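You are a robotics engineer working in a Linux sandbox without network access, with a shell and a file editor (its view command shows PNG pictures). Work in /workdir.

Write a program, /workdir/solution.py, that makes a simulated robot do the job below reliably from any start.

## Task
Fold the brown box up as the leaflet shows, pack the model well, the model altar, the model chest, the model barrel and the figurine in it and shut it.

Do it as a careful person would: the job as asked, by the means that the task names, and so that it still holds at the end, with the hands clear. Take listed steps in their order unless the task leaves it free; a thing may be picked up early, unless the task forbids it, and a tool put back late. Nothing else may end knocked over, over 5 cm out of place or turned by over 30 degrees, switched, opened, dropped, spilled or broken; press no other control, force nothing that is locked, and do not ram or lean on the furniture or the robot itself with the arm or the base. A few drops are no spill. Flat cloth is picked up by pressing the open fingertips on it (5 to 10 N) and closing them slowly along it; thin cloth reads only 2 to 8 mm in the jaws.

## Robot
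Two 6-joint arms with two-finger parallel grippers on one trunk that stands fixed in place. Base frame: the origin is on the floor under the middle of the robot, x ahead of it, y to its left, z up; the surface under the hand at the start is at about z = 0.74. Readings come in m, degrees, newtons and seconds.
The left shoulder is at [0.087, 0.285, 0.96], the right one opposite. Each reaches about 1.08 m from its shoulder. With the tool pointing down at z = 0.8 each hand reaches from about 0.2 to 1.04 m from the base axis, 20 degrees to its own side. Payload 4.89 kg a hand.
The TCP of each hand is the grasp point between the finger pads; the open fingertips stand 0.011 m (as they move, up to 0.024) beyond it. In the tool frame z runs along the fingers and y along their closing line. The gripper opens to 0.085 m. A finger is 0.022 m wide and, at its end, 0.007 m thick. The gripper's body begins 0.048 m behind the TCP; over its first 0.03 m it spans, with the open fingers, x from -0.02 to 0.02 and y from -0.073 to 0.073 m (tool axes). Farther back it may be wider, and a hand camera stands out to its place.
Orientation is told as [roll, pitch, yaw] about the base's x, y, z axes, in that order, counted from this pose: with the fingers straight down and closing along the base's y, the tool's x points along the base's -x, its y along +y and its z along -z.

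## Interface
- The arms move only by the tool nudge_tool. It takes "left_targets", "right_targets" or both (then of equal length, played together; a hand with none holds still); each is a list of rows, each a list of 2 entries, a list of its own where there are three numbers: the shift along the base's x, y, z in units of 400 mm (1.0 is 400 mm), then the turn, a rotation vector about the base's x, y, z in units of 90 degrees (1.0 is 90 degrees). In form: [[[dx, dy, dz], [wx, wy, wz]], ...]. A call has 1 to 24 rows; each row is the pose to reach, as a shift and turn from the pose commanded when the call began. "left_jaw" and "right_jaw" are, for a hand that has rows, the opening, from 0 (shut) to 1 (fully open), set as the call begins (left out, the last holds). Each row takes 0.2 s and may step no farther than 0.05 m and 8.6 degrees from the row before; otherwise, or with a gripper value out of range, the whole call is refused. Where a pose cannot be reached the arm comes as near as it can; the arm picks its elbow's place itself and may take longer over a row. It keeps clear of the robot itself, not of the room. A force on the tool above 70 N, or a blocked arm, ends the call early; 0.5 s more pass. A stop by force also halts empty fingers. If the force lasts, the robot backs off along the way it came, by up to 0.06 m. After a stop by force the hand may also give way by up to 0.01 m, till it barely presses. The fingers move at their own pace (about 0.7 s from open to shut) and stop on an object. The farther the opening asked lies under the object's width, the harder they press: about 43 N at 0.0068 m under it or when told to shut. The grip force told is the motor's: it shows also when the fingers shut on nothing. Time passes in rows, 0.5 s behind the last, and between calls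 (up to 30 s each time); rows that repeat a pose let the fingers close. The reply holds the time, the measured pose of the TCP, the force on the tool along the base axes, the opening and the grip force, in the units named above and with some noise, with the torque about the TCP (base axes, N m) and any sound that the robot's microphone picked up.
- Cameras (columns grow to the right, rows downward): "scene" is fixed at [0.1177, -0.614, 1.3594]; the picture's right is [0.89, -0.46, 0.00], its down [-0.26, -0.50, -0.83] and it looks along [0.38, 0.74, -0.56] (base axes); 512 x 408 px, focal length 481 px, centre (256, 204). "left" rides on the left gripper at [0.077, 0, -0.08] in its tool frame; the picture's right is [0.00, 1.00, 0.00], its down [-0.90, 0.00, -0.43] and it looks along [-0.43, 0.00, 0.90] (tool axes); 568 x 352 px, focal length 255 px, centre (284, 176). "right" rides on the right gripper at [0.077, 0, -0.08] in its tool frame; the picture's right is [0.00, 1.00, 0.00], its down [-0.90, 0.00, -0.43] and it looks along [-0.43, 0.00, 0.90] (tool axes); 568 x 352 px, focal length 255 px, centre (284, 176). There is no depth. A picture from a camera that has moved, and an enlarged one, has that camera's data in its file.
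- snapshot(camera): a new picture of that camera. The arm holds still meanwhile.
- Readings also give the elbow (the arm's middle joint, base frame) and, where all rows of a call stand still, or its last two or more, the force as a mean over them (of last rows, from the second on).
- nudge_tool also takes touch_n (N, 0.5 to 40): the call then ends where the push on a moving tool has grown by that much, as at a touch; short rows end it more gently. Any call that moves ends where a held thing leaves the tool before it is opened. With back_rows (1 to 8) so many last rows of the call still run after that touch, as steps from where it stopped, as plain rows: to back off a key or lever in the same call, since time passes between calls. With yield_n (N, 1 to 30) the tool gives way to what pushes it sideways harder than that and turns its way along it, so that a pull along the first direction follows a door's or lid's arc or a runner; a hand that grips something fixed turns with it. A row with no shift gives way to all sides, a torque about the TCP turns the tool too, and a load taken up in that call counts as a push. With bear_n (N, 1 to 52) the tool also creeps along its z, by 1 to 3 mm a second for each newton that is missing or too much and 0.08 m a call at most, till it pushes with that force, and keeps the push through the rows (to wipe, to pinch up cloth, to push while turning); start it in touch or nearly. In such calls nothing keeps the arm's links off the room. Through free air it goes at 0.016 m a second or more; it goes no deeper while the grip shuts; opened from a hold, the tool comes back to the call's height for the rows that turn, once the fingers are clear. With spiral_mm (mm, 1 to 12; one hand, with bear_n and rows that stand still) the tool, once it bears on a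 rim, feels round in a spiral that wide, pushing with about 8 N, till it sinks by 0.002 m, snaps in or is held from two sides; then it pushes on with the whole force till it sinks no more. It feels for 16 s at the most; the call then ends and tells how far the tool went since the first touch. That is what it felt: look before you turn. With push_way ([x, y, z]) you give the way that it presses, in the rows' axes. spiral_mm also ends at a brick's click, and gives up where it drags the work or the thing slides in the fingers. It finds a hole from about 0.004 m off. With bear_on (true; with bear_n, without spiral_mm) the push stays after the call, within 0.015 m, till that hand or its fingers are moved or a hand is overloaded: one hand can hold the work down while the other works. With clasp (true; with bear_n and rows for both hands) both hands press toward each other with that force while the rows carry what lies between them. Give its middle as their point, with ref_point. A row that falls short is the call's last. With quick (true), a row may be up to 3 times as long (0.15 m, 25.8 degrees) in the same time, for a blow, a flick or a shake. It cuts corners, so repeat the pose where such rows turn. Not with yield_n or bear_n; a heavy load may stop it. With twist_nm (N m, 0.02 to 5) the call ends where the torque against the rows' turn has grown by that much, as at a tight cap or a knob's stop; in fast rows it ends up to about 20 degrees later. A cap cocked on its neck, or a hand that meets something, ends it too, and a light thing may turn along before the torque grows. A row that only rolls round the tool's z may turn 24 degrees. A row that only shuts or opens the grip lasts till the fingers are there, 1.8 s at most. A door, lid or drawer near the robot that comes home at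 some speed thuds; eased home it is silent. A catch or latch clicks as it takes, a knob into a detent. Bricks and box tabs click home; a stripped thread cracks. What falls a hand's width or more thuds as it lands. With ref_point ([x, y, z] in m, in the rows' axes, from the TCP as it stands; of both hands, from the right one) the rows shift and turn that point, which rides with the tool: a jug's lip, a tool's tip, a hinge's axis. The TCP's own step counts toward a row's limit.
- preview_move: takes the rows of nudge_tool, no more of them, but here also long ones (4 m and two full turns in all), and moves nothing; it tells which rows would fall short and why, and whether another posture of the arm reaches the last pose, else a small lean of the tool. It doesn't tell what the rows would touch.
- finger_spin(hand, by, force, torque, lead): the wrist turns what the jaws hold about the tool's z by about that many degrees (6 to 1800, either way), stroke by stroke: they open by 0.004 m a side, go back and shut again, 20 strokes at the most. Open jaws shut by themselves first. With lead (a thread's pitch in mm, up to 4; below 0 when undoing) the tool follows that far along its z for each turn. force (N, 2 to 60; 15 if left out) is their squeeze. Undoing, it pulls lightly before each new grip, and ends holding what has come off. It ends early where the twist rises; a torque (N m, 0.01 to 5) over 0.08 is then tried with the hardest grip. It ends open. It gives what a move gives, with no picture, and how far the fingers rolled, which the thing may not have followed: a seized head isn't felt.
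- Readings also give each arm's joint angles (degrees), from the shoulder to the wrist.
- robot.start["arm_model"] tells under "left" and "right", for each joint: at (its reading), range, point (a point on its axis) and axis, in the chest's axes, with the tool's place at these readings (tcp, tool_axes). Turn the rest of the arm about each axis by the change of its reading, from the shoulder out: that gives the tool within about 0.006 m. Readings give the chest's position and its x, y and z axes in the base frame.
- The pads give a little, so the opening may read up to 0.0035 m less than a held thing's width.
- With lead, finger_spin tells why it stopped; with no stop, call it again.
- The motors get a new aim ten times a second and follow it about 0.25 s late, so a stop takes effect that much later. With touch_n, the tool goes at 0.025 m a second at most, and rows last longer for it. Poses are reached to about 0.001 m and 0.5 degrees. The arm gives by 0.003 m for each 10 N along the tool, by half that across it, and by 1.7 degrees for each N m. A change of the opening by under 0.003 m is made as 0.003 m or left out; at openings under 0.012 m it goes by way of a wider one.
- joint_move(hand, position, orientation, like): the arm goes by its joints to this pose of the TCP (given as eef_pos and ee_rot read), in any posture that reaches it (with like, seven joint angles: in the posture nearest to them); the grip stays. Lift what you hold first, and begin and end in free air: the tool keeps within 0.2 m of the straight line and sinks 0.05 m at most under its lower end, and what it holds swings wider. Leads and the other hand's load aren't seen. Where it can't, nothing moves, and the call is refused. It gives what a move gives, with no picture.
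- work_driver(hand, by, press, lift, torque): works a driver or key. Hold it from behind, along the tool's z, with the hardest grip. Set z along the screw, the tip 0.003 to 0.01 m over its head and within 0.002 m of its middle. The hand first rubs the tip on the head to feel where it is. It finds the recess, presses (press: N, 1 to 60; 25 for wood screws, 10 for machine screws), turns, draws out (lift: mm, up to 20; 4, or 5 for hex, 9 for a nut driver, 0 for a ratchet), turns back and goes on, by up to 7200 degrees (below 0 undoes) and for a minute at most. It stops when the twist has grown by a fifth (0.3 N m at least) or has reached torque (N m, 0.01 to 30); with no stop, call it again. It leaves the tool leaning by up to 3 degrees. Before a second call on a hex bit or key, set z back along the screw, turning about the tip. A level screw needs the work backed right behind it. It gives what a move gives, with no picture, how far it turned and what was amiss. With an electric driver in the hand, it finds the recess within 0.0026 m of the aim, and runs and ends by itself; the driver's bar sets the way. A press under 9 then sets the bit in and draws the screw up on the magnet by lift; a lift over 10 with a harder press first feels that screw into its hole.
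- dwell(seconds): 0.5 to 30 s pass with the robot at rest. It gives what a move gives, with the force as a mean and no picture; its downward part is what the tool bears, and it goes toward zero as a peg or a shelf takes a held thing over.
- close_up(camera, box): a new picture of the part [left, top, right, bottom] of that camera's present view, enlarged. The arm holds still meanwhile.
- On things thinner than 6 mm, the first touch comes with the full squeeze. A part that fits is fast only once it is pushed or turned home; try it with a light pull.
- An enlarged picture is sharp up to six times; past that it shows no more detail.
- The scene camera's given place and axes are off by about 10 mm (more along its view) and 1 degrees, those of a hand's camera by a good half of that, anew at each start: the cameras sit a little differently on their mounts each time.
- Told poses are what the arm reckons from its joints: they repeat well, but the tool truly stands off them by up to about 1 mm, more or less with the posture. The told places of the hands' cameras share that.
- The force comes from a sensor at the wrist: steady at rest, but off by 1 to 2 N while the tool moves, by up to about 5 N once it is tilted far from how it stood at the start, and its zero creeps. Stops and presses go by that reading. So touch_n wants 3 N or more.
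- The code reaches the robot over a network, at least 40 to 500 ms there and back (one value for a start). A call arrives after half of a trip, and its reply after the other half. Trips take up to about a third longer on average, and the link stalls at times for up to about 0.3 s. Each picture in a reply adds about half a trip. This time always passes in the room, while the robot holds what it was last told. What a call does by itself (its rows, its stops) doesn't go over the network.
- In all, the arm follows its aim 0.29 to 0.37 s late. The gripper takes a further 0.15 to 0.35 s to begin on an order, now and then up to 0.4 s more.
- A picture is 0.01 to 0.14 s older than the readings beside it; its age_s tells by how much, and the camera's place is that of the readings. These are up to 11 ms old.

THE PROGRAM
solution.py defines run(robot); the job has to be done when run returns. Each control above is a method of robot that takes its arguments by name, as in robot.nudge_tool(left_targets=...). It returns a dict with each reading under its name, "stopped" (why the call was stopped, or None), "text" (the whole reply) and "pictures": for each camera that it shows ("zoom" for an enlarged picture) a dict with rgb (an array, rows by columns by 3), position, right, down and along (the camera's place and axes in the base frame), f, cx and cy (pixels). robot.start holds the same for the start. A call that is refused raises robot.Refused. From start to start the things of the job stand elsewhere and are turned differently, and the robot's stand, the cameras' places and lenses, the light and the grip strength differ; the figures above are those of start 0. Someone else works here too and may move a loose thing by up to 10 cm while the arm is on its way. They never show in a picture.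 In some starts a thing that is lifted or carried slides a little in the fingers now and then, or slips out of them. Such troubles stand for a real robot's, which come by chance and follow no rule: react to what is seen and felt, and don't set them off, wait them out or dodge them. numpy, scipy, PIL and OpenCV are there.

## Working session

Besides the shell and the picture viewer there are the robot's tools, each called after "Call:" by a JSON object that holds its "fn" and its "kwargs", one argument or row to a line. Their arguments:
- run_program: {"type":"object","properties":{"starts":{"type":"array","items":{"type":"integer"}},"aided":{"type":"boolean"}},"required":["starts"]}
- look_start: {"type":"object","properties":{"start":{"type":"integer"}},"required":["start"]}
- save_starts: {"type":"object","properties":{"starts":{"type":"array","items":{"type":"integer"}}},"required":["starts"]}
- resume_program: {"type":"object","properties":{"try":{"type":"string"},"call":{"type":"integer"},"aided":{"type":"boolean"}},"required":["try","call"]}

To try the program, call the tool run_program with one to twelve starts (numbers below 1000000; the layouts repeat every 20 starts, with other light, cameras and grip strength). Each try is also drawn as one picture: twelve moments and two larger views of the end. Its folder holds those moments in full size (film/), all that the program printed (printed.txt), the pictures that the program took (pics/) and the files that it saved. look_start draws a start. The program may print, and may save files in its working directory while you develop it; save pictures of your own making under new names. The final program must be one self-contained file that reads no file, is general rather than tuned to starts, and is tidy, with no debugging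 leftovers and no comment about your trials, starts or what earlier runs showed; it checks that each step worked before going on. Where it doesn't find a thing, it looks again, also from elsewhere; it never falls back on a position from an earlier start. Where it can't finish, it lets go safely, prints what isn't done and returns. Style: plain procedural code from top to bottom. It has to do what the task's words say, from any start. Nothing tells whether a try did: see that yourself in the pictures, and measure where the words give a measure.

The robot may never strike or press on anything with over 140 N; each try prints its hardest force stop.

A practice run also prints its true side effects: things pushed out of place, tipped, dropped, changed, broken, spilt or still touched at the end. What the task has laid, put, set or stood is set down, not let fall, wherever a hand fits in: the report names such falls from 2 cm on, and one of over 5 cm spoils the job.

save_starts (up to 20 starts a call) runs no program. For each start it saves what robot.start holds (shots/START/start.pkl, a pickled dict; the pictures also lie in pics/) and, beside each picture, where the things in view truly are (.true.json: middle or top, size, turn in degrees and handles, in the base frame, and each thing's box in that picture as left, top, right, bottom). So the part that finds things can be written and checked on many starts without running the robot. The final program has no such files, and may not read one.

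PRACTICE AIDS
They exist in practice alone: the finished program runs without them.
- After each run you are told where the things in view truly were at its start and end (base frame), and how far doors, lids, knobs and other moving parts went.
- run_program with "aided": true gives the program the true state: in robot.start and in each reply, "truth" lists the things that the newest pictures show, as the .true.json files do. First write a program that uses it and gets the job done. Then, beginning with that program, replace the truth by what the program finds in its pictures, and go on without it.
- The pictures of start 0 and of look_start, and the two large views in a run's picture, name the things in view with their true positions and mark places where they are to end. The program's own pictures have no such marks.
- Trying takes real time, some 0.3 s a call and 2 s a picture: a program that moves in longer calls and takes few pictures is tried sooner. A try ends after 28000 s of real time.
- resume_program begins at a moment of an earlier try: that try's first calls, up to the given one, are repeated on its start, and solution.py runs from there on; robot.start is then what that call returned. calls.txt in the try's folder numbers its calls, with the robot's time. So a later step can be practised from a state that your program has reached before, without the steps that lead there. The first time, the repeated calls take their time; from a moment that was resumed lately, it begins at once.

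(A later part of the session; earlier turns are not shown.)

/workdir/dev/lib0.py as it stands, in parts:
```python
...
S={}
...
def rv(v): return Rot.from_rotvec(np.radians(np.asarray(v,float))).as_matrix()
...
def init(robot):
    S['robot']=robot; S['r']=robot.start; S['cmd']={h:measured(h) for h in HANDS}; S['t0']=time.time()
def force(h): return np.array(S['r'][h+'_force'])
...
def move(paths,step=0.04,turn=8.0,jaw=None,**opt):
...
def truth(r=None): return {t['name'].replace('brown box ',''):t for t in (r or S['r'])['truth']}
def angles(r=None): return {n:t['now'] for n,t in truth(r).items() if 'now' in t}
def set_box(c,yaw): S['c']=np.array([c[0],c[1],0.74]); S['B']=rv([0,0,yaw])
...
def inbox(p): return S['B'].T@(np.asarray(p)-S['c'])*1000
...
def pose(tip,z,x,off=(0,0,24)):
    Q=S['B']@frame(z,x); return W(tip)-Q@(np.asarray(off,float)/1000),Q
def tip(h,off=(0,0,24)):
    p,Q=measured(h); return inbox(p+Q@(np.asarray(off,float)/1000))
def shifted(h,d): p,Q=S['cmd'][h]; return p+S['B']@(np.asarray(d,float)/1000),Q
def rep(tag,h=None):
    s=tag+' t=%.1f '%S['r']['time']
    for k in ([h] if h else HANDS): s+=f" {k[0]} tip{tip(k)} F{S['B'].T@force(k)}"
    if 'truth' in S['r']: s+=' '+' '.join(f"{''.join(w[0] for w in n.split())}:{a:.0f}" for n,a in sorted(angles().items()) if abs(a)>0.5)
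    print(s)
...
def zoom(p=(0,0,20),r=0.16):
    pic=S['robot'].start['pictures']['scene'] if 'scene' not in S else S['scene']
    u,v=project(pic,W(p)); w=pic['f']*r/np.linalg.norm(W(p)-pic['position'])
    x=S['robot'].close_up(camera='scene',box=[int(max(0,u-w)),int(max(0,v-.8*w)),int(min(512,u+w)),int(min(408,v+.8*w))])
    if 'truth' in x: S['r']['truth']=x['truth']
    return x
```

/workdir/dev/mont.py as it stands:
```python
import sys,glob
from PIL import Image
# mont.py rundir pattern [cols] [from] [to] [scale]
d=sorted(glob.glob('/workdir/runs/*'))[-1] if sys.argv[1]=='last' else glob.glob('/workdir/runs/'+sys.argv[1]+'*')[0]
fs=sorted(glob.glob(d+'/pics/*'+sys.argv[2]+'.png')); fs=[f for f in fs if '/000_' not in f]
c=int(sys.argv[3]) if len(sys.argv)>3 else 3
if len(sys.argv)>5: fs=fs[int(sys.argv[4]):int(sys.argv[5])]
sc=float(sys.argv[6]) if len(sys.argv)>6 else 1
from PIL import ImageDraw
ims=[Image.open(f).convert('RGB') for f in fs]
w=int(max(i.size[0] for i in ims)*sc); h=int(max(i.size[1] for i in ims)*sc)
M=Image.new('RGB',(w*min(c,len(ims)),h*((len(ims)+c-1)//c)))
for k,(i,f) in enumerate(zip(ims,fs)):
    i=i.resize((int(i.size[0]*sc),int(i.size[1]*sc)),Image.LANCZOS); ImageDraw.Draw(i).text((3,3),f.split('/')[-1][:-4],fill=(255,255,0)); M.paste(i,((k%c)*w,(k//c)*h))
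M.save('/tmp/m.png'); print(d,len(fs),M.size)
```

```bash
cd /workdir; head -n 32 $(ls -d runs/* | tail -1)/printed.txt
```

```text
press R t=8.2  l tip[-141.7   -0.7   12.7] F[ 0.1 -0.4  0.3] r tip[17.6  0.8  6.7] F[ 9.1 -4.1 22. ] 
variant 1.5 0 0 -0.6
down t=10.8  l tip[-141.5    0.1    0.2] F[-0.3 -0.2  0.4] 
edge -126.7 t=12.8  l tip[-137.7   -0.8    0.4] F[-1.3  0.3  0.3] 
arc 0 t=13.9  l tip[-137.7   -0.1    0.1] F[-5.1 -2.2  1.6] 
arc 6 t=15.2  l tip[-137.5    0.     3.8] F[-5.9 -0.1 -0.5] ls:5
arc 12 t=16.6  l tip[-137.3   -0.     7.9] F[-5.2  0.3 -1. ] ls:10
arc 21 t=17.9  l tip[-135.2   -0.2   15.5] F[-6.6 -0.8 -0.6] ls:19
arc 35 t=19.3  l tip[-127.2    0.6   26.7] F[-0.4 -0.2 -0.5] ls:3
variant 3 0 0 -0.6
down t=21.6  l tip[-141.8    0.7   -0.5] F[-0.1 -1.2  2.6] ls:3
edge -129.2 t=23.1  l tip[-140.2    0.9   -0.1] F[ 1.4 -0.6  2.6] ls:3
arc 0 t=24.2  l tip[-138.2   -0.4   -0.1] F[-2.   0.8  2.6] ls:3
arc 6 t=25.5  l tip[-137.7   -0.4    2.7] F[-3.2  0.9  0. ] ls:7
arc 12 t=26.9  l tip[-137.    -0.9    7. ] F[-2.8  1.1 -0.8] ls:12
arc 21 t=28.2  l tip[-135.3   -1.2   13.9] F[-3.9  0.8 -1.5] ls:20
arc 35 t=29.6  l tip[-130.4   -1.2   24.5] F[-5.9  0.5  0.9] ls:34
released t=30.5  l tip[-159.1   -0.1   24.9] F[-0.   0.2  0. ] ls:11
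flattened t=35.5  l tip[-115.8   -0.4   28.6] F[-0.4 -0.4  0. ] ls:8
variant 1.5 0 20 -0.6
down t=37.8  l tip[-142.7    0.    -0.1] F[-1.6  0.8  3.8] ls:8
edge -129.1 t=39.3  l tip[-140.1   -0.7   -0.4] F[ 0.2 -0.6  2.1] ls:8
arc 0 t=40.4  l tip[-140.    -0.4   -0.4] F[-2.  -3.7  6. ] ls:8
arc 6 t=41.8  l tip[-139.     0.1    2.4] F[ 0.1  0.1 -0.2] ls:8
arc 12 t=43.1  l tip[-137.8    0.9    6.1] F[-0.  -0.4 -0.4] ls:8
arc 21 t=44.5  l tip[-135.7    0.2   12. ] F[ 0.7 -0.2 -0.8] ls:11
variant 3 0 20 -0.6
down t=47.2  l tip[-143.     0.5   -0.2] F[-1.5 -2.   4.5] ls:11
edge -131.0 t=48.5  l tip[-142.     0.4   -0.2] F[1.  0.1 2.7] ls:11
arc 0 t=49.6  l tip[-141.2    0.3   -0.2] F[-3.7  0.1  5. ] ls:11
arc 6 t=51.0  l tip[-139.3   -0.2    2.1] F[-0.2 -0.4  0. ] ls:11
arc 12 t=52.3  l tip[-138.9    0.1    5.9] F[ 0.9 -0.  -0.2] ls:11
```

```bash
cd /workdir; cat > dev/e3.py <<'E'
def run(robot):
    init(robot)
    b=truth()['brown box']; set_box(b['centre'],b['yaw'])
    t=np.radians(25)
    hold=lambda z: pose((35,0,z),(-np.sin(t),0,-np.cos(t)),(1,0,0))
    def L(x,z,tilt=0):
        a=np.radians(tilt); return pose((x,0,z),(np.sin(a),0,-np.cos(a)),(-1,0,0),off=(-11,0,24))
    move({'left':L(-131,120),'right':hold(120)},jaw={'left':0,'right':0})
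    move({'left':L(-131,12),'right':hold(12)})
    move({'right':hold(-8)},step=0.002,touch_n=4)
    move({'right':[shifted('right',(0,0,0))]*6},bear_n=25,bear_on=True,push_way=[0,0,-1]); rep('press R')
    zoom((-100,0,10),0.1)
    zz=-0.3; c=2
    move({'left':[L(-131,zz)]*2},step=0.005)
    move({'left':L(-118,zz)},step=0.001,touch_n=3); x0=tip('left',(-11,0,24))[0]; rep('edge %.1f'%x0,'left')
    def arc(a):
        r=np.radians(a); return L(x0+48.8-(48.8-c)*np.cos(r),zz+(48.8-c)*np.sin(r)*0.96)
    move({'left':[arc(a) for a in (0,0,3,6,10,15,20,25,30,35,40,45,50)]}); rep('arc','left')
    def push(a,r):
        a=np.radians(a); return L(-76.2-r*np.cos(a)-0.8*np.sin(a),0.8+r*np.sin(a)-0.8*np.cos(a))
    for a,r in ((55,45),(60,43),(70,40),(80,38)):
        move({'left':push(a,r)},step=0.003); rep('push %d'%a,'left')
    for A in (90,100,110,120,130,140,150):
        move({'left':[push(a,38) for a in range(70,A+1,10)]}); rep('push %d'%A,'left')
        if A==120:
            robot.dwell(seconds=5); zoom((-60,0,20),0.12)
        move({'left':[push(a,38) for a in range(A,59,-10)]+[L(-125,30)]}); rep('released','left')
        if A in (90,130):
            S['r']=robot.dwell(seconds=10); rep('  10 s later','left')
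    zoom((-60,0,20),0.12)
    print(time.time()-S['t0'])
E
cat dev/lib0.py dev/e3.py > solution.py
```

```text
(no output)
```

Call:
{"fn": "run_program", "kwargs": {
  "starts": [17],
  "aided": true
}}

```text
start 17: the program ran to its end; ended at 79 s after 31 calls; force stops 0; side effects: post box is still touched; picture: runs/008_start17/film.png
truly, at the start (base frame, m): brown box middle [0.527, 0.038, 0.741], turned -101.0 degrees; model well middle [0.613, -0.151, 0.749], turned -42.0 degrees; brown box inside top [0.528, 0.038, 0.742], turned -101.0 degrees; model altar middle [0.442, 0.309, 0.75], turned -3.0 degrees; model chest middle [0.477, -0.158, 0.751], turned 64.0 degrees; model barrel middle [0.642, 0.289, 0.752], turned 79.0 degrees; figurine middle [0.748, 0.255, 0.753], turned 106.0 degrees; crypt wall tile middle [0.515, -0.235, 0.771], turned -87.0 degrees; crypt corner tile middle [0.6, -0.235, 0.777], turned -86.0 degrees; model plank door middle [0.515, -0.325, 0.769], turned -90.0 degrees; crypt corner tile middle [0.685, -0.235, 0.777], turned -84.0 degrees; door holder middle [0.515, -0.325, 0.751], turned -90.0 degrees; brown box right back ear middle [0.591, -0.076, 0.741], turned to 0.0 degrees (shut 90.0, open 0.0); brown box right side middle [0.508, -0.061, 0.741], turned to -0.0 degrees (shut 90.0, open 0.0); model tomb middle [0.6, -0.325, 0.749], turned -82.0 degrees; brown box right front ear middle [0.423, -0.044, 0.741], turned to -0.0 degrees (shut 90.0, open 0.0)
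truly, at the end (base frame, m): brown box middle [0.528, 0.038, 0.741], turned -101.0 degrees; brown box inside top [0.53, 0.038, 0.742], turned -101.0 degrees; model altar middle [0.442, 0.309, 0.75], turned -3.0 degrees; model barrel middle [0.642, 0.289, 0.752], turned 79.0 degrees; figurine middle [0.748, 0.255, 0.753], turned 106.0 degrees; brown box right side middle [0.509, -0.06, 0.741], turned to 0.1 degrees (shut 90.0, open 0.0); brown box left side middle [0.547, 0.137, 0.742], turned to 1.8 degrees (shut 90.0, open 0.0); brown box front wall middle [0.445, 0.054, 0.741], turned to 0.0 degrees (shut 90.0, open 0.0); brown box back wall middle [0.612, 0.023, 0.741], turned to 0.1 degrees (shut 90.0, open 0.0); brown box right back ear middle [0.592, -0.076, 0.741], turned to 0.1 degrees (shut 90.0, open 0.0); brown box left back ear middle [0.63, 0.121, 0.742], turned to 0.1 degrees (shut 90.0, open 0.0); brown box right front ear middle [0.424, -0.044, 0.741], turned to 0.0 degrees (shut 90.0, open 0.0); brown box left front ear middle [0.462, 0.153, 0.742], turned to -0.0 degrees (shut 90.0, open 0.0); brown box wall top middle [0.418, 0.06, 0.741], turned to -0.0 degrees (shut 90.0, open 0.0); brown box inner wall middle [0.392, 0.065, 0.741], turned to -0.0 degrees (shut 90.0, open 0.0); brown box lid middle [0.691, 0.007, 0.741], turned to -0.1 degrees (shut 90.0, open 0.0)
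truly, parts that move: brown box right back ear turns from 90 (shut) to 0 (open) degrees: 0 at the start, 0 to 0.1 on the way, 0.1 at the end; brown box right side turns from 90 (shut) to 0 (open) degrees: -0 at the start, -0 to 0.1 on the way, 0.1 at the end; brown box right front ear turns from 90 (shut) to 0 (open) degrees: -0 at the start, -0 to -0 on the way, 0 at the end; brown box left side turns from 90 (shut) to 0 (open) degrees: -0 at the start, -0 to 1.8 on the way, 1.8 at the end; brown box back wall turns from 90 (shut) to 0 (open) degrees: -0 at the start, -0 to 0.1 on the way, 0.1 at the end; brown box front wall turns from 90 (shut) to 0 (open) degrees: -0 at the start, -0 to -0 on the way, 0 at the end; brown box left back ear turns from 90 (shut) to 0 (open) degrees: 0 at the start, 0 to 0.1 on the way, 0.1 at the end; brown box left front ear turns from 90 (shut) to 0 (open) degrees: -0 at the start, -0 to -0 on the way, -0 at the end
press R t=8.2  l tip[-141.5   -0.9   12.9] F[ 0.1 -0.3  0.4] r tip[34.8 -0.1  6.8] F[ 1.9 -6.  24.1] 
edge -124.2 t=12.5  l tip[-135.2   -0.7    1. ] F[-1.3  0.2  0.1] 
arc t=15.8  l tip[-116.1    0.2   33.8] F[-0.1 -0.2  0.2] ls:2
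push 55 t=17.0  l tip[-113.9    0.1   36.6] F[ 0.3  0.5 -0.1] ls:2
push 60 t=18.1  l tip[-109.6    0.1   37.4] F[ 0.2 -0.2  0.3] ls:2
push 70 t=19.5  l tip[-101.7    0.4   37.3] F[ 0.2  0.1 -0.2] ls:2
push 80 t=20.8  l tip[-94.4  -0.1  37.2] F[-0.2 -0.1  0.7] ls:2
push 90 t=22.2  l tip[-87.9  -0.   38.2] F[-0.  -0.4  0.3] ls:2
released t=23.9  l tip[-136.     0.3   29.8] F[ 0.4 -0.   0. ] ls:2
  10 s later t=34.6  l tip[-135.9    0.2   29.8] F[0.6 0.2 0.4] ls:2
push 100 t=36.1  l tip[-81.4  -0.4  37.7] F[-0.   0.2  0.3] ls:2
released t=38.1  l tip[-135.6    0.1   30. ] F[-0.  -0.8  0.8] ls:2
push 110 t=39.8  l tip[-74.7   0.5  36.2] F[-0.5 -0.3  0. ] ls:2
released t=42.0  l tip[-135.5    0.1   30. ] F[-0.2 -0.7  0.5] ls:2
push 120 t=43.9  l tip[-68.8   0.1  33.7] F[-0.2 -0.1  0.3] ls:2
released t=52.3  l tip[-135.9    0.3   29.9] F[ 0.2 -0.1  0.1] ls:2
push 130 t=54.4  l tip[-63.3   0.5  30.3] F[ 0.2 -0.5  0.8] ls:2
released t=57.0  l tip[-135.9    0.    29.8] F[-0.1 -0.2  0.5] ls:2
  10 s later t=67.6  l tip[-135.7    0.1   29.7] F[ 0.5 -0.3  0.9] ls:2
push 140 t=70.0  l tip[-58.5   0.5  25.6] F[-0.4 -0.3  0.1] ls:2
released t=72.7  l tip[-136.1    0.5   29.4] F[-0.1 -0.6  0.5] ls:2
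push 150 t=75.3  l tip[-54.4   0.5  20.1] F[-0.2 -0.4  0.4] ls:2
released t=78.2  l tip[-135.6    0.4   30.1] F[-0.3 -0.3  0.6] ls:2
34.790682554244995
```

```bash
cd /workdir; python3 - <<'E'
s=open('dev/e3.py').read()
s=s.replace("zz=-0.3; c=2","zz=-1.5; c=4")
s=s.replace("move({'left':L(-118,zz)},step=0.001,touch_n=3); x0=tip('left',(-11,0,24))[0]; rep('edge %.1f'%x0,'left')","x0=-125; rep('down','left')")
s=s.replace("move({'left':[arc(a) for a in (0,0,3,6,10,15,20,25,30,35,40,45,50)]}); rep('arc','left')","""move({'left':[arc(a) for a in (0,0,0,2,4,7,10,15,20)]},step=0.003); rep('arc','left')
    move({'left':[arc(a) for a in (25,30,35,40,45,50)]}); rep('arc','left')""")
open('dev/e3.py','w').write(s)
E
cat dev/lib0.py dev/e3.py > solution.py
```

```text
(no output)
```

Call:
{"fn": "run_program", "kwargs": {
  "starts": [17],
  "aided": true
}}

```text
start 17: the program ran to its end; ended at 78 s after 31 calls; force stops 0; side effects: post box is still touched; picture: runs/009_start17/film.png
truly, at the start (base frame, m): brown box middle [0.527, 0.038, 0.741], turned -101.0 degrees; model well middle [0.613, -0.151, 0.749], turned -42.0 degrees; brown box inside top [0.528, 0.038, 0.742], turned -101.0 degrees; model altar middle [0.442, 0.309, 0.75], turned -3.0 degrees; model chest middle [0.477, -0.158, 0.751], turned 64.0 degrees; model barrel middle [0.642, 0.289, 0.752], turned 79.0 degrees; figurine middle [0.748, 0.255, 0.753], turned 106.0 degrees; crypt wall tile middle [0.515, -0.235, 0.771], turned -87.0 degrees; crypt corner tile middle [0.6, -0.235, 0.777], turned -86.0 degrees; model plank door middle [0.515, -0.325, 0.769], turned -90.0 degrees; crypt corner tile middle [0.685, -0.235, 0.777], turned -84.0 degrees; door holder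 middle [0.515, -0.325, 0.751], turned -90.0 degrees; brown box right back ear middle [0.591, -0.076, 0.741], turned to 0.0 degrees (shut 90.0, open 0.0); brown box right side middle [0.508, -0.061, 0.741], turned to -0.0 degrees (shut 90.0, open 0.0); model tomb middle [0.6, -0.325, 0.749], turned -82.0 degrees; brown box right front ear middle [0.423, -0.044, 0.741], turned to -0.0 degrees (shut 90.0, open 0.0)
truly, at the end (base frame, m): brown box middle [0.528, 0.038, 0.741], turned -101.0 degrees; brown box inside top [0.529, 0.038, 0.742], turned -101.0 degrees; model altar middle [0.442, 0.309, 0.75], turned -3.0 degrees; model barrel middle [0.642, 0.289, 0.752], turned 79.0 degrees; figurine middle [0.748, 0.255, 0.753], turned 106.0 degrees; brown box right side middle [0.509, -0.061, 0.741], turned to 0.1 degrees (shut 90.0, open 0.0); brown box left side middle [0.543, 0.117, 0.765], turned to 79.6 degrees (shut 90.0, open 0.0); brown box back wall middle [0.611, 0.022, 0.741], turned to 0.1 degrees (shut 90.0, open 0.0); brown box front wall middle [0.444, 0.054, 0.741], turned to 0.0 degrees (shut 90.0, open 0.0); brown box right back ear middle [0.592, -0.076, 0.741], turned to 0.1 degrees (shut 90.0, open 0.0); brown box left back ear middle [0.626, 0.103, 0.764], turned to -4.7 degrees (shut 90.0, open 0.0); brown box left front ear middle [0.458, 0.136, 0.765], turned to -4.7 degrees (shut 90.0, open 0.0); brown box right front ear middle [0.424, -0.044, 0.741], turned to 0.0 degrees (shut 90.0, open 0.0); brown box wall top middle [0.418, 0.059, 0.741], turned to -0.0 degrees (shut 90.0, open 0.0); brown box inner wall middle [0.391, 0.064, 0.741], turned to -0.0 degrees (shut 90.0, open 0.0); brown box lid middle [0.69, 0.007, 0.741], turned to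 -0.1 degrees (shut 90.0, open 0.0)
truly, parts that move: brown box right back ear turns from 90 (shut) to 0 (open) degrees: 0 at the start, 0 to 0.1 on the way, 0.1 at the end; brown box right side turns from 90 (shut) to 0 (open) degrees: -0 at the start, -0 to 0.1 on the way, 0.1 at the end; brown box right front ear turns from 90 (shut) to 0 (open) degrees: -0 at the start, -0 to -0 on the way, 0 at the end; brown box left side turns from 90 (shut) to 0 (open) degrees: -0 at the start, -0 to 143.7 on the way, 79.6 at the end; brown box back wall turns from 90 (shut) to 0 (open) degrees: -0 at the start, -0 to 0.1 on the way, 0.1 at the end; brown box front wall turns from 90 (shut) to 0 (open) degrees: -0 at the start, -0 to -0 on the way, 0 at the end; brown box left back ear turns from 90 (shut) to 0 (open) degrees: 0 at the start, -13.6 to 0 on the way, -4.7 at the end; brown box left front ear turns from 90 (shut) to 0 (open) degrees: -0 at the start, -13.6 to -0 on the way, -4.7 at the end
press R t=8.2  l tip[-141.8   -0.8   12.6] F[ 0.1 -0.2  0.5] r tip[34.8  0.2  6.7] F[ 2.  -5.7 23.7] 
down t=9.9  l tip[-142.    -0.4   -0.3] F[-0.2 -1.   2.4] 
arc t=13.5  l tip[-133.4   -0.3   13.3] F[-11.5   0.4   0.3] ls:16
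arc t=15.4  l tip[-120.2   -0.2   35.3] F[-12.   -2.5   9.7] ls:47
push 55 t=16.8  l tip[-115.7   -0.4   39.1] F[-6.8  0.1  5.6] ls:54
push 60 t=17.9  l tip[-111.9   -0.2   42. ] F[-8.6 -0.8 10. ] ls:59
push 70 t=19.3  l tip[-101.6   -0.4   39. ] F[-2.7 -0.5  1.4] ls:74
push 80 t=20.6  l tip[-94.9  -0.5  38.8] F[-1.7  0.8 -0.2] ls:81
push 90 t=22.0  l tip[-88.1  -0.5  39.1] F[-1.8  0.4  0.3] ls:90
released t=23.7  l tip[-135.6   -0.6   30.5] F[ 0.3 -0.4  0.7] ls:44
  10 s later t=34.4  l tip[-135.3   -0.6   30.6] F[ 0.5 -0.2  0.9] ls:44
push 100 t=35.9  l tip[-81.3  -0.4  38.7] F[-2.6  0.8  1.2] ls:100
released t=37.9  l tip[-136.    -0.2   31.2] F[ 0.1 -0.3  0.8] ls:50
push 110 t=39.6  l tip[-75.1  -0.5  37. ] F[-3.   0.1  0.1] ls:110
released t=41.8  l tip[-135.4   -1.    30.7] F[ 0.4 -0.3  0. ] ls:55
push 120 t=43.7  l tip[-69.1  -0.7  35. ] F[-2.  -0.8  1.6] ls:120
released t=51.9  l tip[-135.5   -0.4   30.8] F[-0.2 -0.   0.4] ls:70
push 130 t=54.1  l tip[-63.3  -0.3  31.4] F[-2.1 -0.9  0.5] ls:130
released t=56.6  l tip[-135.7   -0.1   30.4] F[ 0.4 -0.5  0.2] ls:72
  10 s later t=67.3  l tip[-135.4   -0.1   30.4] F[ 0.3 -0.3  0.2] ls:72
push 140 t=69.6  l tip[-59.2  -0.4  27.5] F[-3.  -1.3  4.7] lbe:-3 lfe:-3 ls:138
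released t=72.4  l tip[-135.7   -0.4   30.5] F[ 0.  -0.7  0.4] lbe:-1 lfe:-1 ls:76
push 150 t=75.0  l tip[-56.5  -0.3  24.6] F[-6.7 -2.8  8.4] lbe:-14 lfe:-14 ls:144
released t=77.9  l tip[-135.6   -0.5   30.3] F[-0.2 -0.5  0.6] lbe:-5 lfe:-5 ls:80
37.51098299026489
```

```bash
cd /workdir; python3 - <<'E'
s=open('dev/e3.py').read()
s=s.replace("c=4","c=3")
i=s.index("    for A in (90,100")
s=s[:i]+"""    for A,T in ((90,0),(90,3),(90,6),(90,12),(90,30),(90,60),(110,0),(110,5),(110,10),(110,30),(130,0),(130,5),(130,10),(130,30),(130,30)):
        move({'left':[push(a,38) for a in range(70,A+1,10)]})
        t=T
        while t>0: S['r']=robot.dwell(seconds=min(30,t)); t-=30
        a1=angles()['left side']; f=np.linalg.norm(force('left'))
        move({'left':[push(a,38) for a in range(A,59,-10)]+[L(-125,30)]}); print(A,T,a1,'F %.1f'%f,'->',angles()['left side'])
    for i in range(3): S['r']=robot.dwell(seconds=30); print(angles()['left side'])
    print(time.time()-S['t0'])
"""
open('dev/e4.py','w').write(s)
E
cat dev/lib0.py dev/e4.py > solution.py
```

```text
(no output)
```

Call:
{"fn": "run_program", "kwargs": {
  "starts": [17],
  "aided": true
}}

```text
start 17: the program ran to its end; ended at 410 s after 58 calls; force stops 0; side effects: post box is still touched; picture: runs/010_start17/film.png
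truly, at the start (base frame, m): brown box middle [0.527, 0.038, 0.741], turned -101.0 degrees; model well middle [0.613, -0.151, 0.749], turned -42.0 degrees; brown box inside top [0.528, 0.038, 0.742], turned -101.0 degrees; model altar middle [0.442, 0.309, 0.75], turned -3.0 degrees; model chest middle [0.477, -0.158, 0.751], turned 64.0 degrees; model barrel middle [0.642, 0.289, 0.752], turned 79.0 degrees; figurine middle [0.748, 0.255, 0.753], turned 106.0 degrees; crypt wall tile middle [0.515, -0.235, 0.771], turned -87.0 degrees; crypt corner tile middle [0.6, -0.235, 0.777], turned -86.0 degrees; model plank door middle [0.515, -0.325, 0.769], turned -90.0 degrees; crypt corner tile middle [0.685, -0.235, 0.777], turned -84.0 degrees; door holder middle [0.515, -0.325, 0.751], turned -90.0 degrees; brown box right back ear middle [0.591, -0.076, 0.741], turned to 0.0 degrees (shut 90.0, open 0.0); brown box right side middle [0.508, -0.061, 0.741], turned to -0.0 degrees (shut 90.0, open 0.0); model tomb middle [0.6, -0.325, 0.749], turned -82.0 degrees; brown box right front ear middle [0.423, -0.044, 0.741], turned to -0.0 degrees (shut 90.0, open 0.0)
truly, at the end (base frame, m): brown box middle [0.529, 0.038, 0.741], turned -101.0 degrees; brown box inside top [0.53, 0.038, 0.742], turned -101.0 degrees; model altar middle [0.442, 0.309, 0.75], turned -3.0 degrees; model barrel middle [0.642, 0.289, 0.752], turned 79.0 degrees; figurine middle [0.748, 0.255, 0.753], turned 106.0 degrees; brown box right side middle [0.51, -0.061, 0.741], turned to 0.3 degrees (shut 90.0, open 0.0); brown box left side middle [0.544, 0.118, 0.765], turned to 76.9 degrees (shut 90.0, open 0.0); brown box back wall middle [0.612, 0.022, 0.741], turned to 0.1 degrees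 (shut 90.0, open 0.0); brown box front wall middle [0.445, 0.054, 0.741], turned to 0.0 degrees (shut 90.0, open 0.0); brown box right back ear middle [0.593, -0.076, 0.741], turned to 0.2 degrees (shut 90.0, open 0.0); brown box left front ear middle [0.459, 0.134, 0.765], turned to 0.0 degrees (shut 90.0, open 0.0); brown box left back ear middle [0.627, 0.103, 0.765], turned to 0.0 degrees (shut 90.0, open 0.0); brown box right front ear middle [0.425, -0.045, 0.741], turned to 0.0 degrees (shut 90.0, open 0.0); brown box wall top middle [0.419, 0.059, 0.741], turned to -0.0 degrees (shut 90.0, open 0.0); brown box inner wall middle [0.392, 0.064, 0.741], turned to -0.0 degrees (shut 90.0, open 0.0); brown box lid middle [0.691, 0.007, 0.741], turned to -0.1 degrees (shut 90.0, open 0.0)
truly, parts that move: brown box right back ear turns from 90 (shut) to 0 (open) degrees: 0 at the start, 0 to 0.2 on the way, 0.2 at the end; brown box right side turns from 90 (shut) to 0 (open) degrees: -0 at the start, -0 to 0.3 on the way, 0.3 at the end; brown box right front ear turns from 90 (shut) to 0 (open) degrees: -0 at the start, -0 to -0 on the way, 0 at the end; brown box left side turns from 90 (shut) to 0 (open) degrees: -0 at the start, -0 to 130.2 on the way, 76.9 at the end; brown box back wall turns from 90 (shut) to 0 (open) degrees: -0 at the start, -0 to 0.1 on the way, 0.1 at the end; brown box front wall turns from 90 (shut) to 0 (open) degrees: -0 at the start, -0 to -0 on the way, 0 at the end; brown box left back ear turns from 90 (shut) to 0 (open) degrees: 0 at the start, 0 to 0 on the way, 0 at the end; brown box left front ear turns from 90 (shut) to 0 (open) degrees: -0 at the start, -0 to -0 on the way, 0 at the end
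press R t=8.3  l tip[-141.4   -0.8   12.9] F[ 0.3 -0.1  0.5] r tip[34.8 -0.1  6.8] F[ 1.6 -5.4 23.9] 
down t=10.1  l tip[-141.7   -0.8   -0.3] F[-0.2 -0.2  0.7] 
arc t=13.4  l tip[-132.9   -0.7   14.4] F[-10.2   0.7   0.2] ls:17
arc t=15.4  l tip[-119.7   -0.5   35.8] F[-10.6  -2.9   8.1] ls:48
push 55 t=16.5  l tip[-115.    -0.5   40. ] F[-6.7  0.1  5.5] ls:55
push 60 t=17.6  l tip[-111.1   -0.3   42.3] F[-8.8 -0.8 10.6] ls:60
push 70 t=19.0  l tip[-101.8   -0.7   39. ] F[-2.7  0.1  2. ] ls:73
push 80 t=20.3  l tip[-94.6  -0.6  39.2] F[-2.3 -0.4  1.8] ls:82
90 0 89.8 F 2.2 -> 44.1
90 3 90.7 F 2.1 -> 50.7
90 6 90.2 F 1.6 -> 51.9
90 12 90.7 F 1.7 -> 52.4
90 30 90.7 F 2.0 -> 52.5
90 60 90.1 F 1.9 -> 52.5
110 0 109.5 F 2.4 -> 57.0
110 5 110.0 F 2.5 -> 63.7
110 10 110.0 F 2.1 -> 64.5
110 30 110.1 F 1.4 -> 64.6
130 0 129.6 F 2.9 -> 69.3
130 5 129.7 F 2.2 -> 76.0
130 10 129.9 F 1.7 -> 77.0
130 30 129.8 F 2.2 -> 77.0
130 30 129.9 F 2.7 -> 77.0
77.0
77.0
76.9
217.6141300201416
```

```bash
cd /workdir
cat > dev/steps.py <<'E'
DOWN=np.array([0,0,-1.]); UP=-DOWN
def hand_at(s): return 'left' if (S['B']@[s,0,0])[1]>0 else 'right'
def box_from_truth():
    T=truth(); b=T['brown box']; yaw=b['yaw']
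    set_box(b['centre'],yaw)
    ref={'back wall':(0,60.6),'front wall':(0,-60.6),'left side':(-76.2,0),'right side':(76.2,0)}
    A=[(0,0)];Bq=[b['centre'][:2]]
    for n,p in ref.items():
        if n in T: A.append(p);Bq.append(T[n]['pivot'][:2])
    A=np.array(A)/1000;Bq=np.array(Bq)
    if len(A)>3:
        a=A-A.mean(0);q=Bq-Bq.mean(0); y=np.degrees(np.arctan2((a[:,0]*q[:,1]-a[:,1]*q[:,0]).sum(),(a*q).sum())); yaw=(yaw+y)/2
    R=rv([0,0,yaw])[:2,:2]; set_box((Bq-A@R.T).mean(0),yaw); print('box',S['c']*1000,yaw)
def lean(s,deg): a=np.radians(deg); return np.array([-s*np.sin(a),0,-np.cos(a)])
def rise(h,z=110):
    t=inbox(S['cmd'][h][0]); 
    if t[2]<z+24: move({h:shifted(h,(0,0,z+24-t[2]))})
def hold(s,x,y,tilt=25):
    h=hand_at(s); P=lambda z: pose((x,y,z),lean(s,tilt),(s,0,0))
    z0=1.6+11*np.sin(np.radians(tilt))
    move({h:[P(110),P(z0+5)]},jaw={h:0})
    move({h:P(z0-8)},step=0.003,touch_n=4)
    move({h:[S['cmd'][h]]*6},bear_n=25,bear_on=True,push_way=[0,0,-1])
def fold_flap(h,H,n,L,top,dwell=8):
    H=np.array([H[0],H[1],0.]); n=np.array([n[0],n[1],0.])
    P=lambda d,z: pose(H+n*d+UP*z,DOWN,n,off=(-11,0,24))
    sn=lambda a: np.sin(np.radians(a)); cs=lambda a: np.cos(np.radians(a))
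    move({h:[P(L+6,110),P(L+6,8)]},jaw={h:0})
    for k in range(3):
        c=3+k
        move({h:[P(L+6,4),P(L+5,-1.5),P(L+5,-1.5),P(L+1,-1.5)]+[P((L-c)*cs(a),-1.5+(L-c)*sn(a)) for a in (0,0,2,4,7,10,15,20,25,30,35)]},step=0.005)
        f=(S['B'].T@force(h))@n; rep('lifted %.1f'%f,h)
        if f>3: break
        move({h:[P(L+6,35),P(L+6,8)]})
    r=L-9
    path=[P(L+4,L*sn(30)),P(L+4,1.5)]+[P((L-1)*cs(a)+0.8*sn(a),np.clip(L*sn(a)-7,1.5,r)) for a in range(10,91,8)]
    path+=[P(r*cs(a)+0.8*sn(a),0.8+r*sn(a)-0.8*cs(a)) for a in np.linspace(98,top,7)]
    move({h:path},step=0.012); 
    S['r']=S['robot'].dwell(seconds=dwell); rep('over',h)
    move({h:[P(r*cs(a)+0.8*sn(a),0.8+r*sn(a)-0.8*cs(a)) for a in np.linspace(top,90,4)]+[P(L*cs(60)+3,r+3),P(L*cs(60)+3,110)]}); rep('set',h)
def sides():
    for s in (-1,1):
        hold(-s,-s*35,0)
        fold_flap(hand_at(s),(s*76.2,0),(s,0),48.8,140)
        if s==-1: rise(hand_at(-s)); move({hand_at(-s):shifted(hand_at(-s),(-s*70,0,0))})
def fold_ear(s,e,top=150,dwell=8):
    h=hand_at(s); z=24
    # outer finger outside the side wall, inner finger sweeps the ear; u = distance inward from the side crease, v = distance beyond the ear crease
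    def P(u,v,w,z=z):
        tipz=24-13*(w/85)**2
        return pose((s*(76.2-u+w/2),e*(57.8+v),z),DOWN,S['earx'],off=(0,0,tipz))
    w=45
    move({h:[P(-25,36,w,110),P(-25,36,w)]},jaw={h:w/85})
    for u,v in ((-8,36),(10,36),(25,28),(33,14),(35,0),(35,-15),(35,-32)):
        move({h:P(u,v,w)},step=0.01); rep('ear %d %d'%(u,v),h)
    zoom((s*60,e*50,20),0.12)
    for w2 in (35,28,22,18,14):
        move({h:[P(w2-2,-32,w2)]*4},jaw={h:w2/85}); rep('pinch %d op %.1f'%(w2,S['r'][h+'_opening']*1000),h)
        if max(angles().get(('left' if s<0 else 'right')+(' front' if e<0 else ' back')+' ear',0),0)>top-4: break
    S['r']=S['robot'].dwell(seconds=dwell); zoom((s*60,e*50,20),0.12)
    move({h:[P(30,-32,w)]*2+[P(30,-32,w,110)]},jaw={h:w/85}); rep('set',h)
E
cat > dev/e5.py <<'E'
def run(robot):
    init(robot); box_from_truth()
    move({h:pose((s*200,0,150),DOWN,(s,0,0)) for s in (-1,1) for h in [hand_at(s)]},jaw={'left':0,'right':0})
    zoom((0,0,10),0.2)
    sides()
    zoom((0,0,10),0.2)
    S['earx']=(0,-1,0)
    fold_ear(1,-1)
    zoom((0,0,10),0.2)
E
cat dev/lib0.py dev/steps.py dev/e5.py > solution.py
```

```text
(no output)
```

Call:
{"fn": "run_program", "kwargs": {
  "starts": [17],
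  "aided": true
}}

```text
start 17: the program ran to its end; ended at 103 s after 43 calls; force stops 1, the hardest at 70 N; side effects: post box is still touched; picture: runs/011_start17/film.png
truly, at the start (base frame, m): brown box middle [0.527, 0.038, 0.741], turned -101.0 degrees; model well middle [0.613, -0.151, 0.749], turned -42.0 degrees; brown box inside top [0.528, 0.038, 0.742], turned -101.0 degrees; model altar middle [0.442, 0.309, 0.75], turned -3.0 degrees; model chest middle [0.477, -0.158, 0.751], turned 64.0 degrees; model barrel middle [0.642, 0.289, 0.752], turned 79.0 degrees; figurine middle [0.748, 0.255, 0.753], turned 106.0 degrees; crypt wall tile middle [0.515, -0.235, 0.771], turned -87.0 degrees; crypt corner tile middle [0.6, -0.235, 0.777], turned -86.0 degrees; model plank door middle [0.515, -0.325, 0.769], turned -90.0 degrees; crypt corner tile middle [0.685, -0.235, 0.777], turned -84.0 degrees; door holder middle [0.515, -0.325, 0.751], turned -90.0 degrees; brown box right back ear middle [0.591, -0.076, 0.741], turned to 0.0 degrees (shut 90.0, open 0.0); brown box right side middle [0.508, -0.061, 0.741], turned to -0.0 degrees (shut 90.0, open 0.0); model tomb middle [0.6, -0.325, 0.749], turned -82.0 degrees; brown box right front ear middle [0.423, -0.044, 0.741], turned to -0.0 degrees (shut 90.0, open 0.0)
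truly, at the end (base frame, m): brown box middle [0.53, 0.046, 0.741], turned -101.0 degrees; brown box inside top [0.531, 0.045, 0.742], turned -101.0 degrees; model altar middle [0.442, 0.309, 0.75], turned -3.0 degrees; model chest middle [0.477, -0.158, 0.751], turned 64.0 degrees; model barrel middle [0.642, 0.289, 0.752], turned 79.0 degrees; figurine middle [0.748, 0.255, 0.753], turned 106.0 degrees; brown box left side middle [0.546, 0.124, 0.765], turned to 82.0 degrees (shut 90.0, open 0.0); brown box left front ear middle [0.461, 0.141, 0.765], turned to -0.6 degrees (shut 90.0, open 0.0); brown box left back ear middle [0.628, 0.107, 0.765], turned to -0.6 degrees (shut 90.0, open 0.0); brown box front wall middle [0.447, 0.063, 0.741], turned to 0.0 degrees (shut 90.0, open 0.0); brown box back wall middle [0.613, 0.029, 0.741], turned to 0.0 degrees (shut 90.0, open 0.0); brown box wall top middle [0.42, 0.068, 0.741], turned to -0.0 degrees (shut 90.0, open 0.0); brown box right side middle [0.51, -0.053, 0.741], turned to 0.3 degrees (shut 90.0, open 0.0); brown box right front ear middle [0.425, -0.035, 0.741], turned to -0.0 degrees (shut 90.0, open 0.0); brown box inner wall middle [0.394, 0.073, 0.741], turned to 0.0 degrees (shut 90.0, open 0.0); brown box right back ear middle [0.593, -0.069, 0.741], turned to 0.0 degrees (shut 90.0, open 0.0)
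truly, parts that move: brown box right back ear turns from 90 (shut) to 0 (open) degrees: 0 at the start, 0 to 0.1 on the way, 0 at the end; brown box right side turns from 90 (shut) to 0 (open) degrees: -0 at the start, -0 to 14.9 on the way, 0.3 at the end; brown box right front ear turns from 90 (shut) to 0 (open) degrees: -0 at the start, -0 to -0 on the way, -0 at the end; brown box left side turns from 90 (shut) to 0 (open) degrees: -0 at the start, -0 to 139.3 on the way, 82 at the end; brown box left back ear turns from 90 (shut) to 0 (open) degrees: 0 at the start, -7.1 to 0.1 on the way, -0.6 at the end; brown box left front ear turns from 90 (shut) to 0 (open) degrees: -0 at the start, -7.2 to -0 on the way, -0.6 at the end; brown box back wall turns from 90 (shut) to 0 (open) degrees: -0 at the start, -0 to 1 on the way, 0 at the end; brown box front wall turns from 90 (shut) to 0 (open) degrees: -0 at the start, -0 to 0.1 on the way, 0 at the end
readings are from after the']
   >> ['stops so far: 1, the hardest at 70 N']
lifted 0.2 t=45.3  r tip[124.3   0.4  24.3] F[ 0.2 -0.3 -0.3] lbe:-1 lfe:-1 ls:82
   >> ['stops so far: 1, the hardest at 70 N']
   >> ['stops so far: 1, the hardest at 70 N']
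lifted 0.1 t=50.4  r tip[123.8   0.7  24.1] F[ 0.1 -0.7  0. ] lbe:-1 lfe:-1 ls:82
   >> ['stops so far: 1, the hardest at 70 N']
   >> ['stops so far: 1, the hardest at 70 N']
lifted 6.7 t=55.7  r tip[124.4   0.1  23. ] F[ 6.7 -0.2 -0.3] bw:1 lbe:-1 lfe:-1 ls:82 rs:15
   >> ['stops so far: 1, the hardest at 70 N']
over t=69.5  r tip[57.1  0.1 27. ] F[0.2 0.  0.4] lbe:-1 lfe:-1 ls:82
   >> ['stops so far: 1, the hardest at 70 N']
set t=71.7  r tip[115.2  -0.3 109.9] F[-0.5 -0.7 -0.1] lbe:-1 lfe:-1 ls:82
   >> ['stops so far: 1, the hardest at 70 N']
   >> ['stops so far: 1, the hardest at 70 N']
ear -8 36 t=76.8  r tip[106.7 -93.4  20.2] F[-0.  -0.5  0.2] lbe:-1 lfe:-1 ls:82
   >> ['stops so far: 1, the hardest at 70 N']
ear 10 36 t=78.0  r tip[ 88.4 -93.5  20.5] F[0.1 0.2 0.4] lbe:-1 lfe:-1 ls:82
   >> ['stops so far: 1, the hardest at 70 N']
ear 25 28 t=79.1  r tip[ 73.5 -85.5  20.2] F[ 0.4 -0.4  0.4] lbe:-1 lfe:-1 ls:82
   >> ['stops so far: 1, the hardest at 70 N']
ear 33 14 t=80.3  r tip[ 65.4 -71.4  20.7] F[-0.1 -0.4  0.6] lbe:-1 lfe:-1 ls:82
   >> ['stops so far: 1, the hardest at 70 N']
ear 35 0 t=81.4  r tip[ 63.1 -57.5  20.3] F[-0.2 -0.6  0.1] lbe:-1 lfe:-1 ls:82
   >> ['stops so far: 1, the hardest at 70 N']
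ear 35 -15 t=82.6  r tip[ 63.8 -42.9  20.2] F[-0.4 -0.9  0.3] lbe:-1 lfe:-1 ls:82
   >> ['stops so far: 1, the hardest at 70 N']
ear 35 -32 t=83.7  r tip[ 63.4 -25.3  20.5] F[-0.4 -0.6  0.1] lbe:-1 lfe:-1 ls:82
   >> ['stops so far: 1, the hardest at 70 N']
pinch 35 op 35.5 t=85.5  r tip[ 60.5 -25.8  21.4] F[ 0.  -0.1  0.3] lbe:-1 lfe:-1 ls:82
   >> ['stops so far: 1, the hardest at 70 N']
pinch 28 op 28.3 t=87.0  r tip[ 63.5 -25.2  22.3] F[-0.5 -0.2  0.4] lbe:-1 lfe:-1 ls:82
   >> ['stops so far: 1, the hardest at 70 N']
pinch 22 op 22.4 t=88.6  r tip[ 67.  -25.3  23.5] F[-0.6 -0.   0.3] lbe:-1 lfe:-1 ls:82
   >> ['stops so far: 1, the hardest at 70 N']
pinch 18 op 18.4 t=90.2  r tip[ 69.1 -25.5  23.5] F[-0.8  0.   0.4] lbe:-1 lfe:-1 ls:82
   >> ['stops so far: 1, the hardest at 70 N']
pinch 14 op 14.4 t=91.7  r tip[ 71.4 -25.8  23.4] F[-0.6 -0.1  0.2] lbe:-1 lfe:-1 ls:82
   >> ['stops so far: 1, the hardest at 70 N']
set t=102.3  r tip[ 68.7 -26.2 106.6] F[-0.3 -0.2 -0.2] lbe:-1 lfe:-1 ls:82
```

```bash
cd /workdir; python3 dev/mont.py last zoom 2 1 5
```

```text
/workdir/runs/011_start17 4 (1024, 816)
```

View /tmp/m.png

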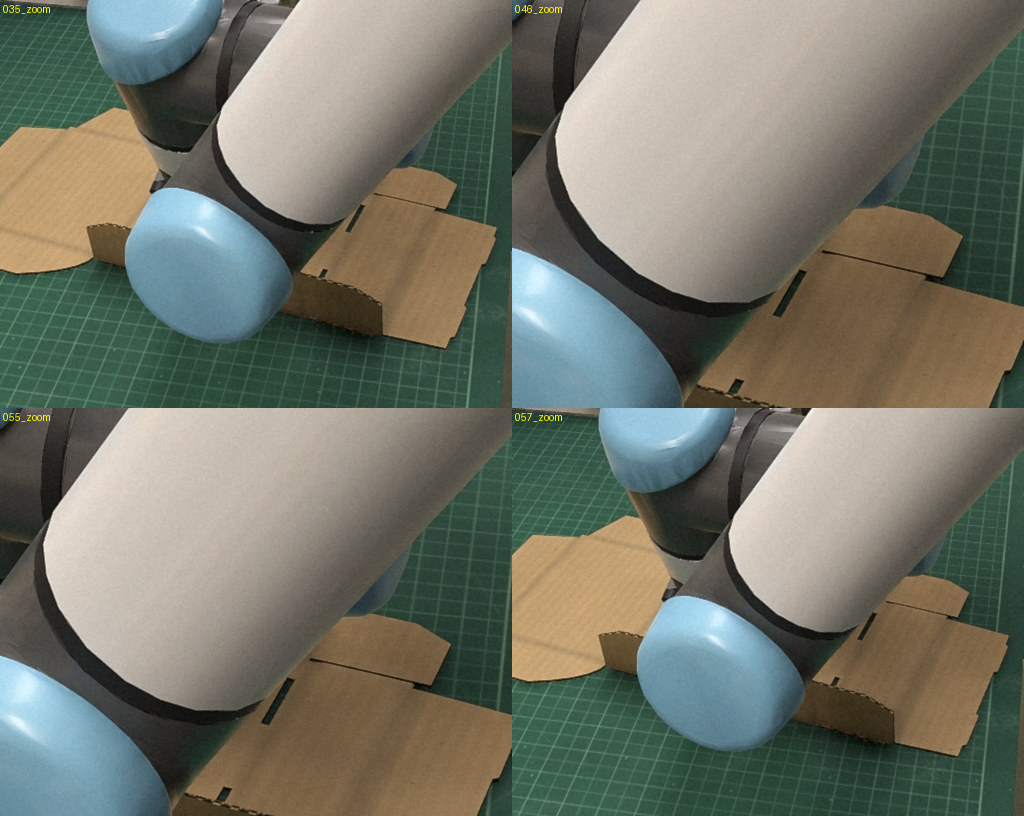

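```bash
cd /workdir; head -n 12 $(ls -d runs/* | tail -1)/printed.txt; cat $(ls -d runs/* | tail -1)/calls.txt | head -24 | tr '\n' ';'
```

```text
box [527.3  37.9 740. ] -101.0
lifted 10.9 t=15.0  l tip[-127.9   -0.7   26.1] F[-10.9  -1.2   3.7] ls:33
over t=28.8  l tip[-57.1  -0.7  28. ] F[-2.9 -0.7  3.9] lbe:-7 lfe:-7 ls:139
set t=30.9  l tip[-114.1   -0.7  110.6] F[ 0.  -0.1 -0.1] lbe:-1 lfe:-1 ls:82
   >> ['stops so far: 1, the hardest at 70 N', 'stopped in row 7 (right hand): the force on the tool passed its limit at 70 N (the readings are from after the']
   >> ['stops so far: 1, the hardest at 70 N']
lifted 0.2 t=45.3  r tip[124.3   0.4  24.3] F[ 0.2 -0.3 -0.3] lbe:-1 lfe:-1 ls:82
   >> ['stops so far: 1, the hardest at 70 N']
   >> ['stops so far: 1, the hardest at 70 N']
lifted 0.1 t=50.4  r tip[123.8   0.7  24.1] F[ 0.1 -0.7  0. ] lbe:-1 lfe:-1 ls:82
   >> ['stops so far: 1, the hardest at 70 N']
   >> ['stops so far: 1, the hardest at 70 N']
1 3.3 s nudge_tool;2 3.5 s close_up;3 5.9 s nudge_tool;4 7.4 s nudge_tool;5 9.3 s nudge_tool;6 11.1 s nudge_tool;7 15.0 s nudge_tool;8 20.1 s nudge_tool;9 28.8 s dwell;10 30.9 s nudge_tool;11 32.3 s nudge_tool;12 33.4 s nudge_tool;13 35.6 s nudge_tool;14 37.0 s nudge_tool;15 39.0 s nudge_tool;16 41.4 s nudge_tool;17 45.3 s nudge_tool;18 46.5 s nudge_tool;19 50.4 s nudge_tool;20 51.6 s nudge_tool;21 55.7 s nudge_tool;22 60.9 s nudge_tool;23 69.5 s dwell;24 71.7 s nudge_tool;
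```

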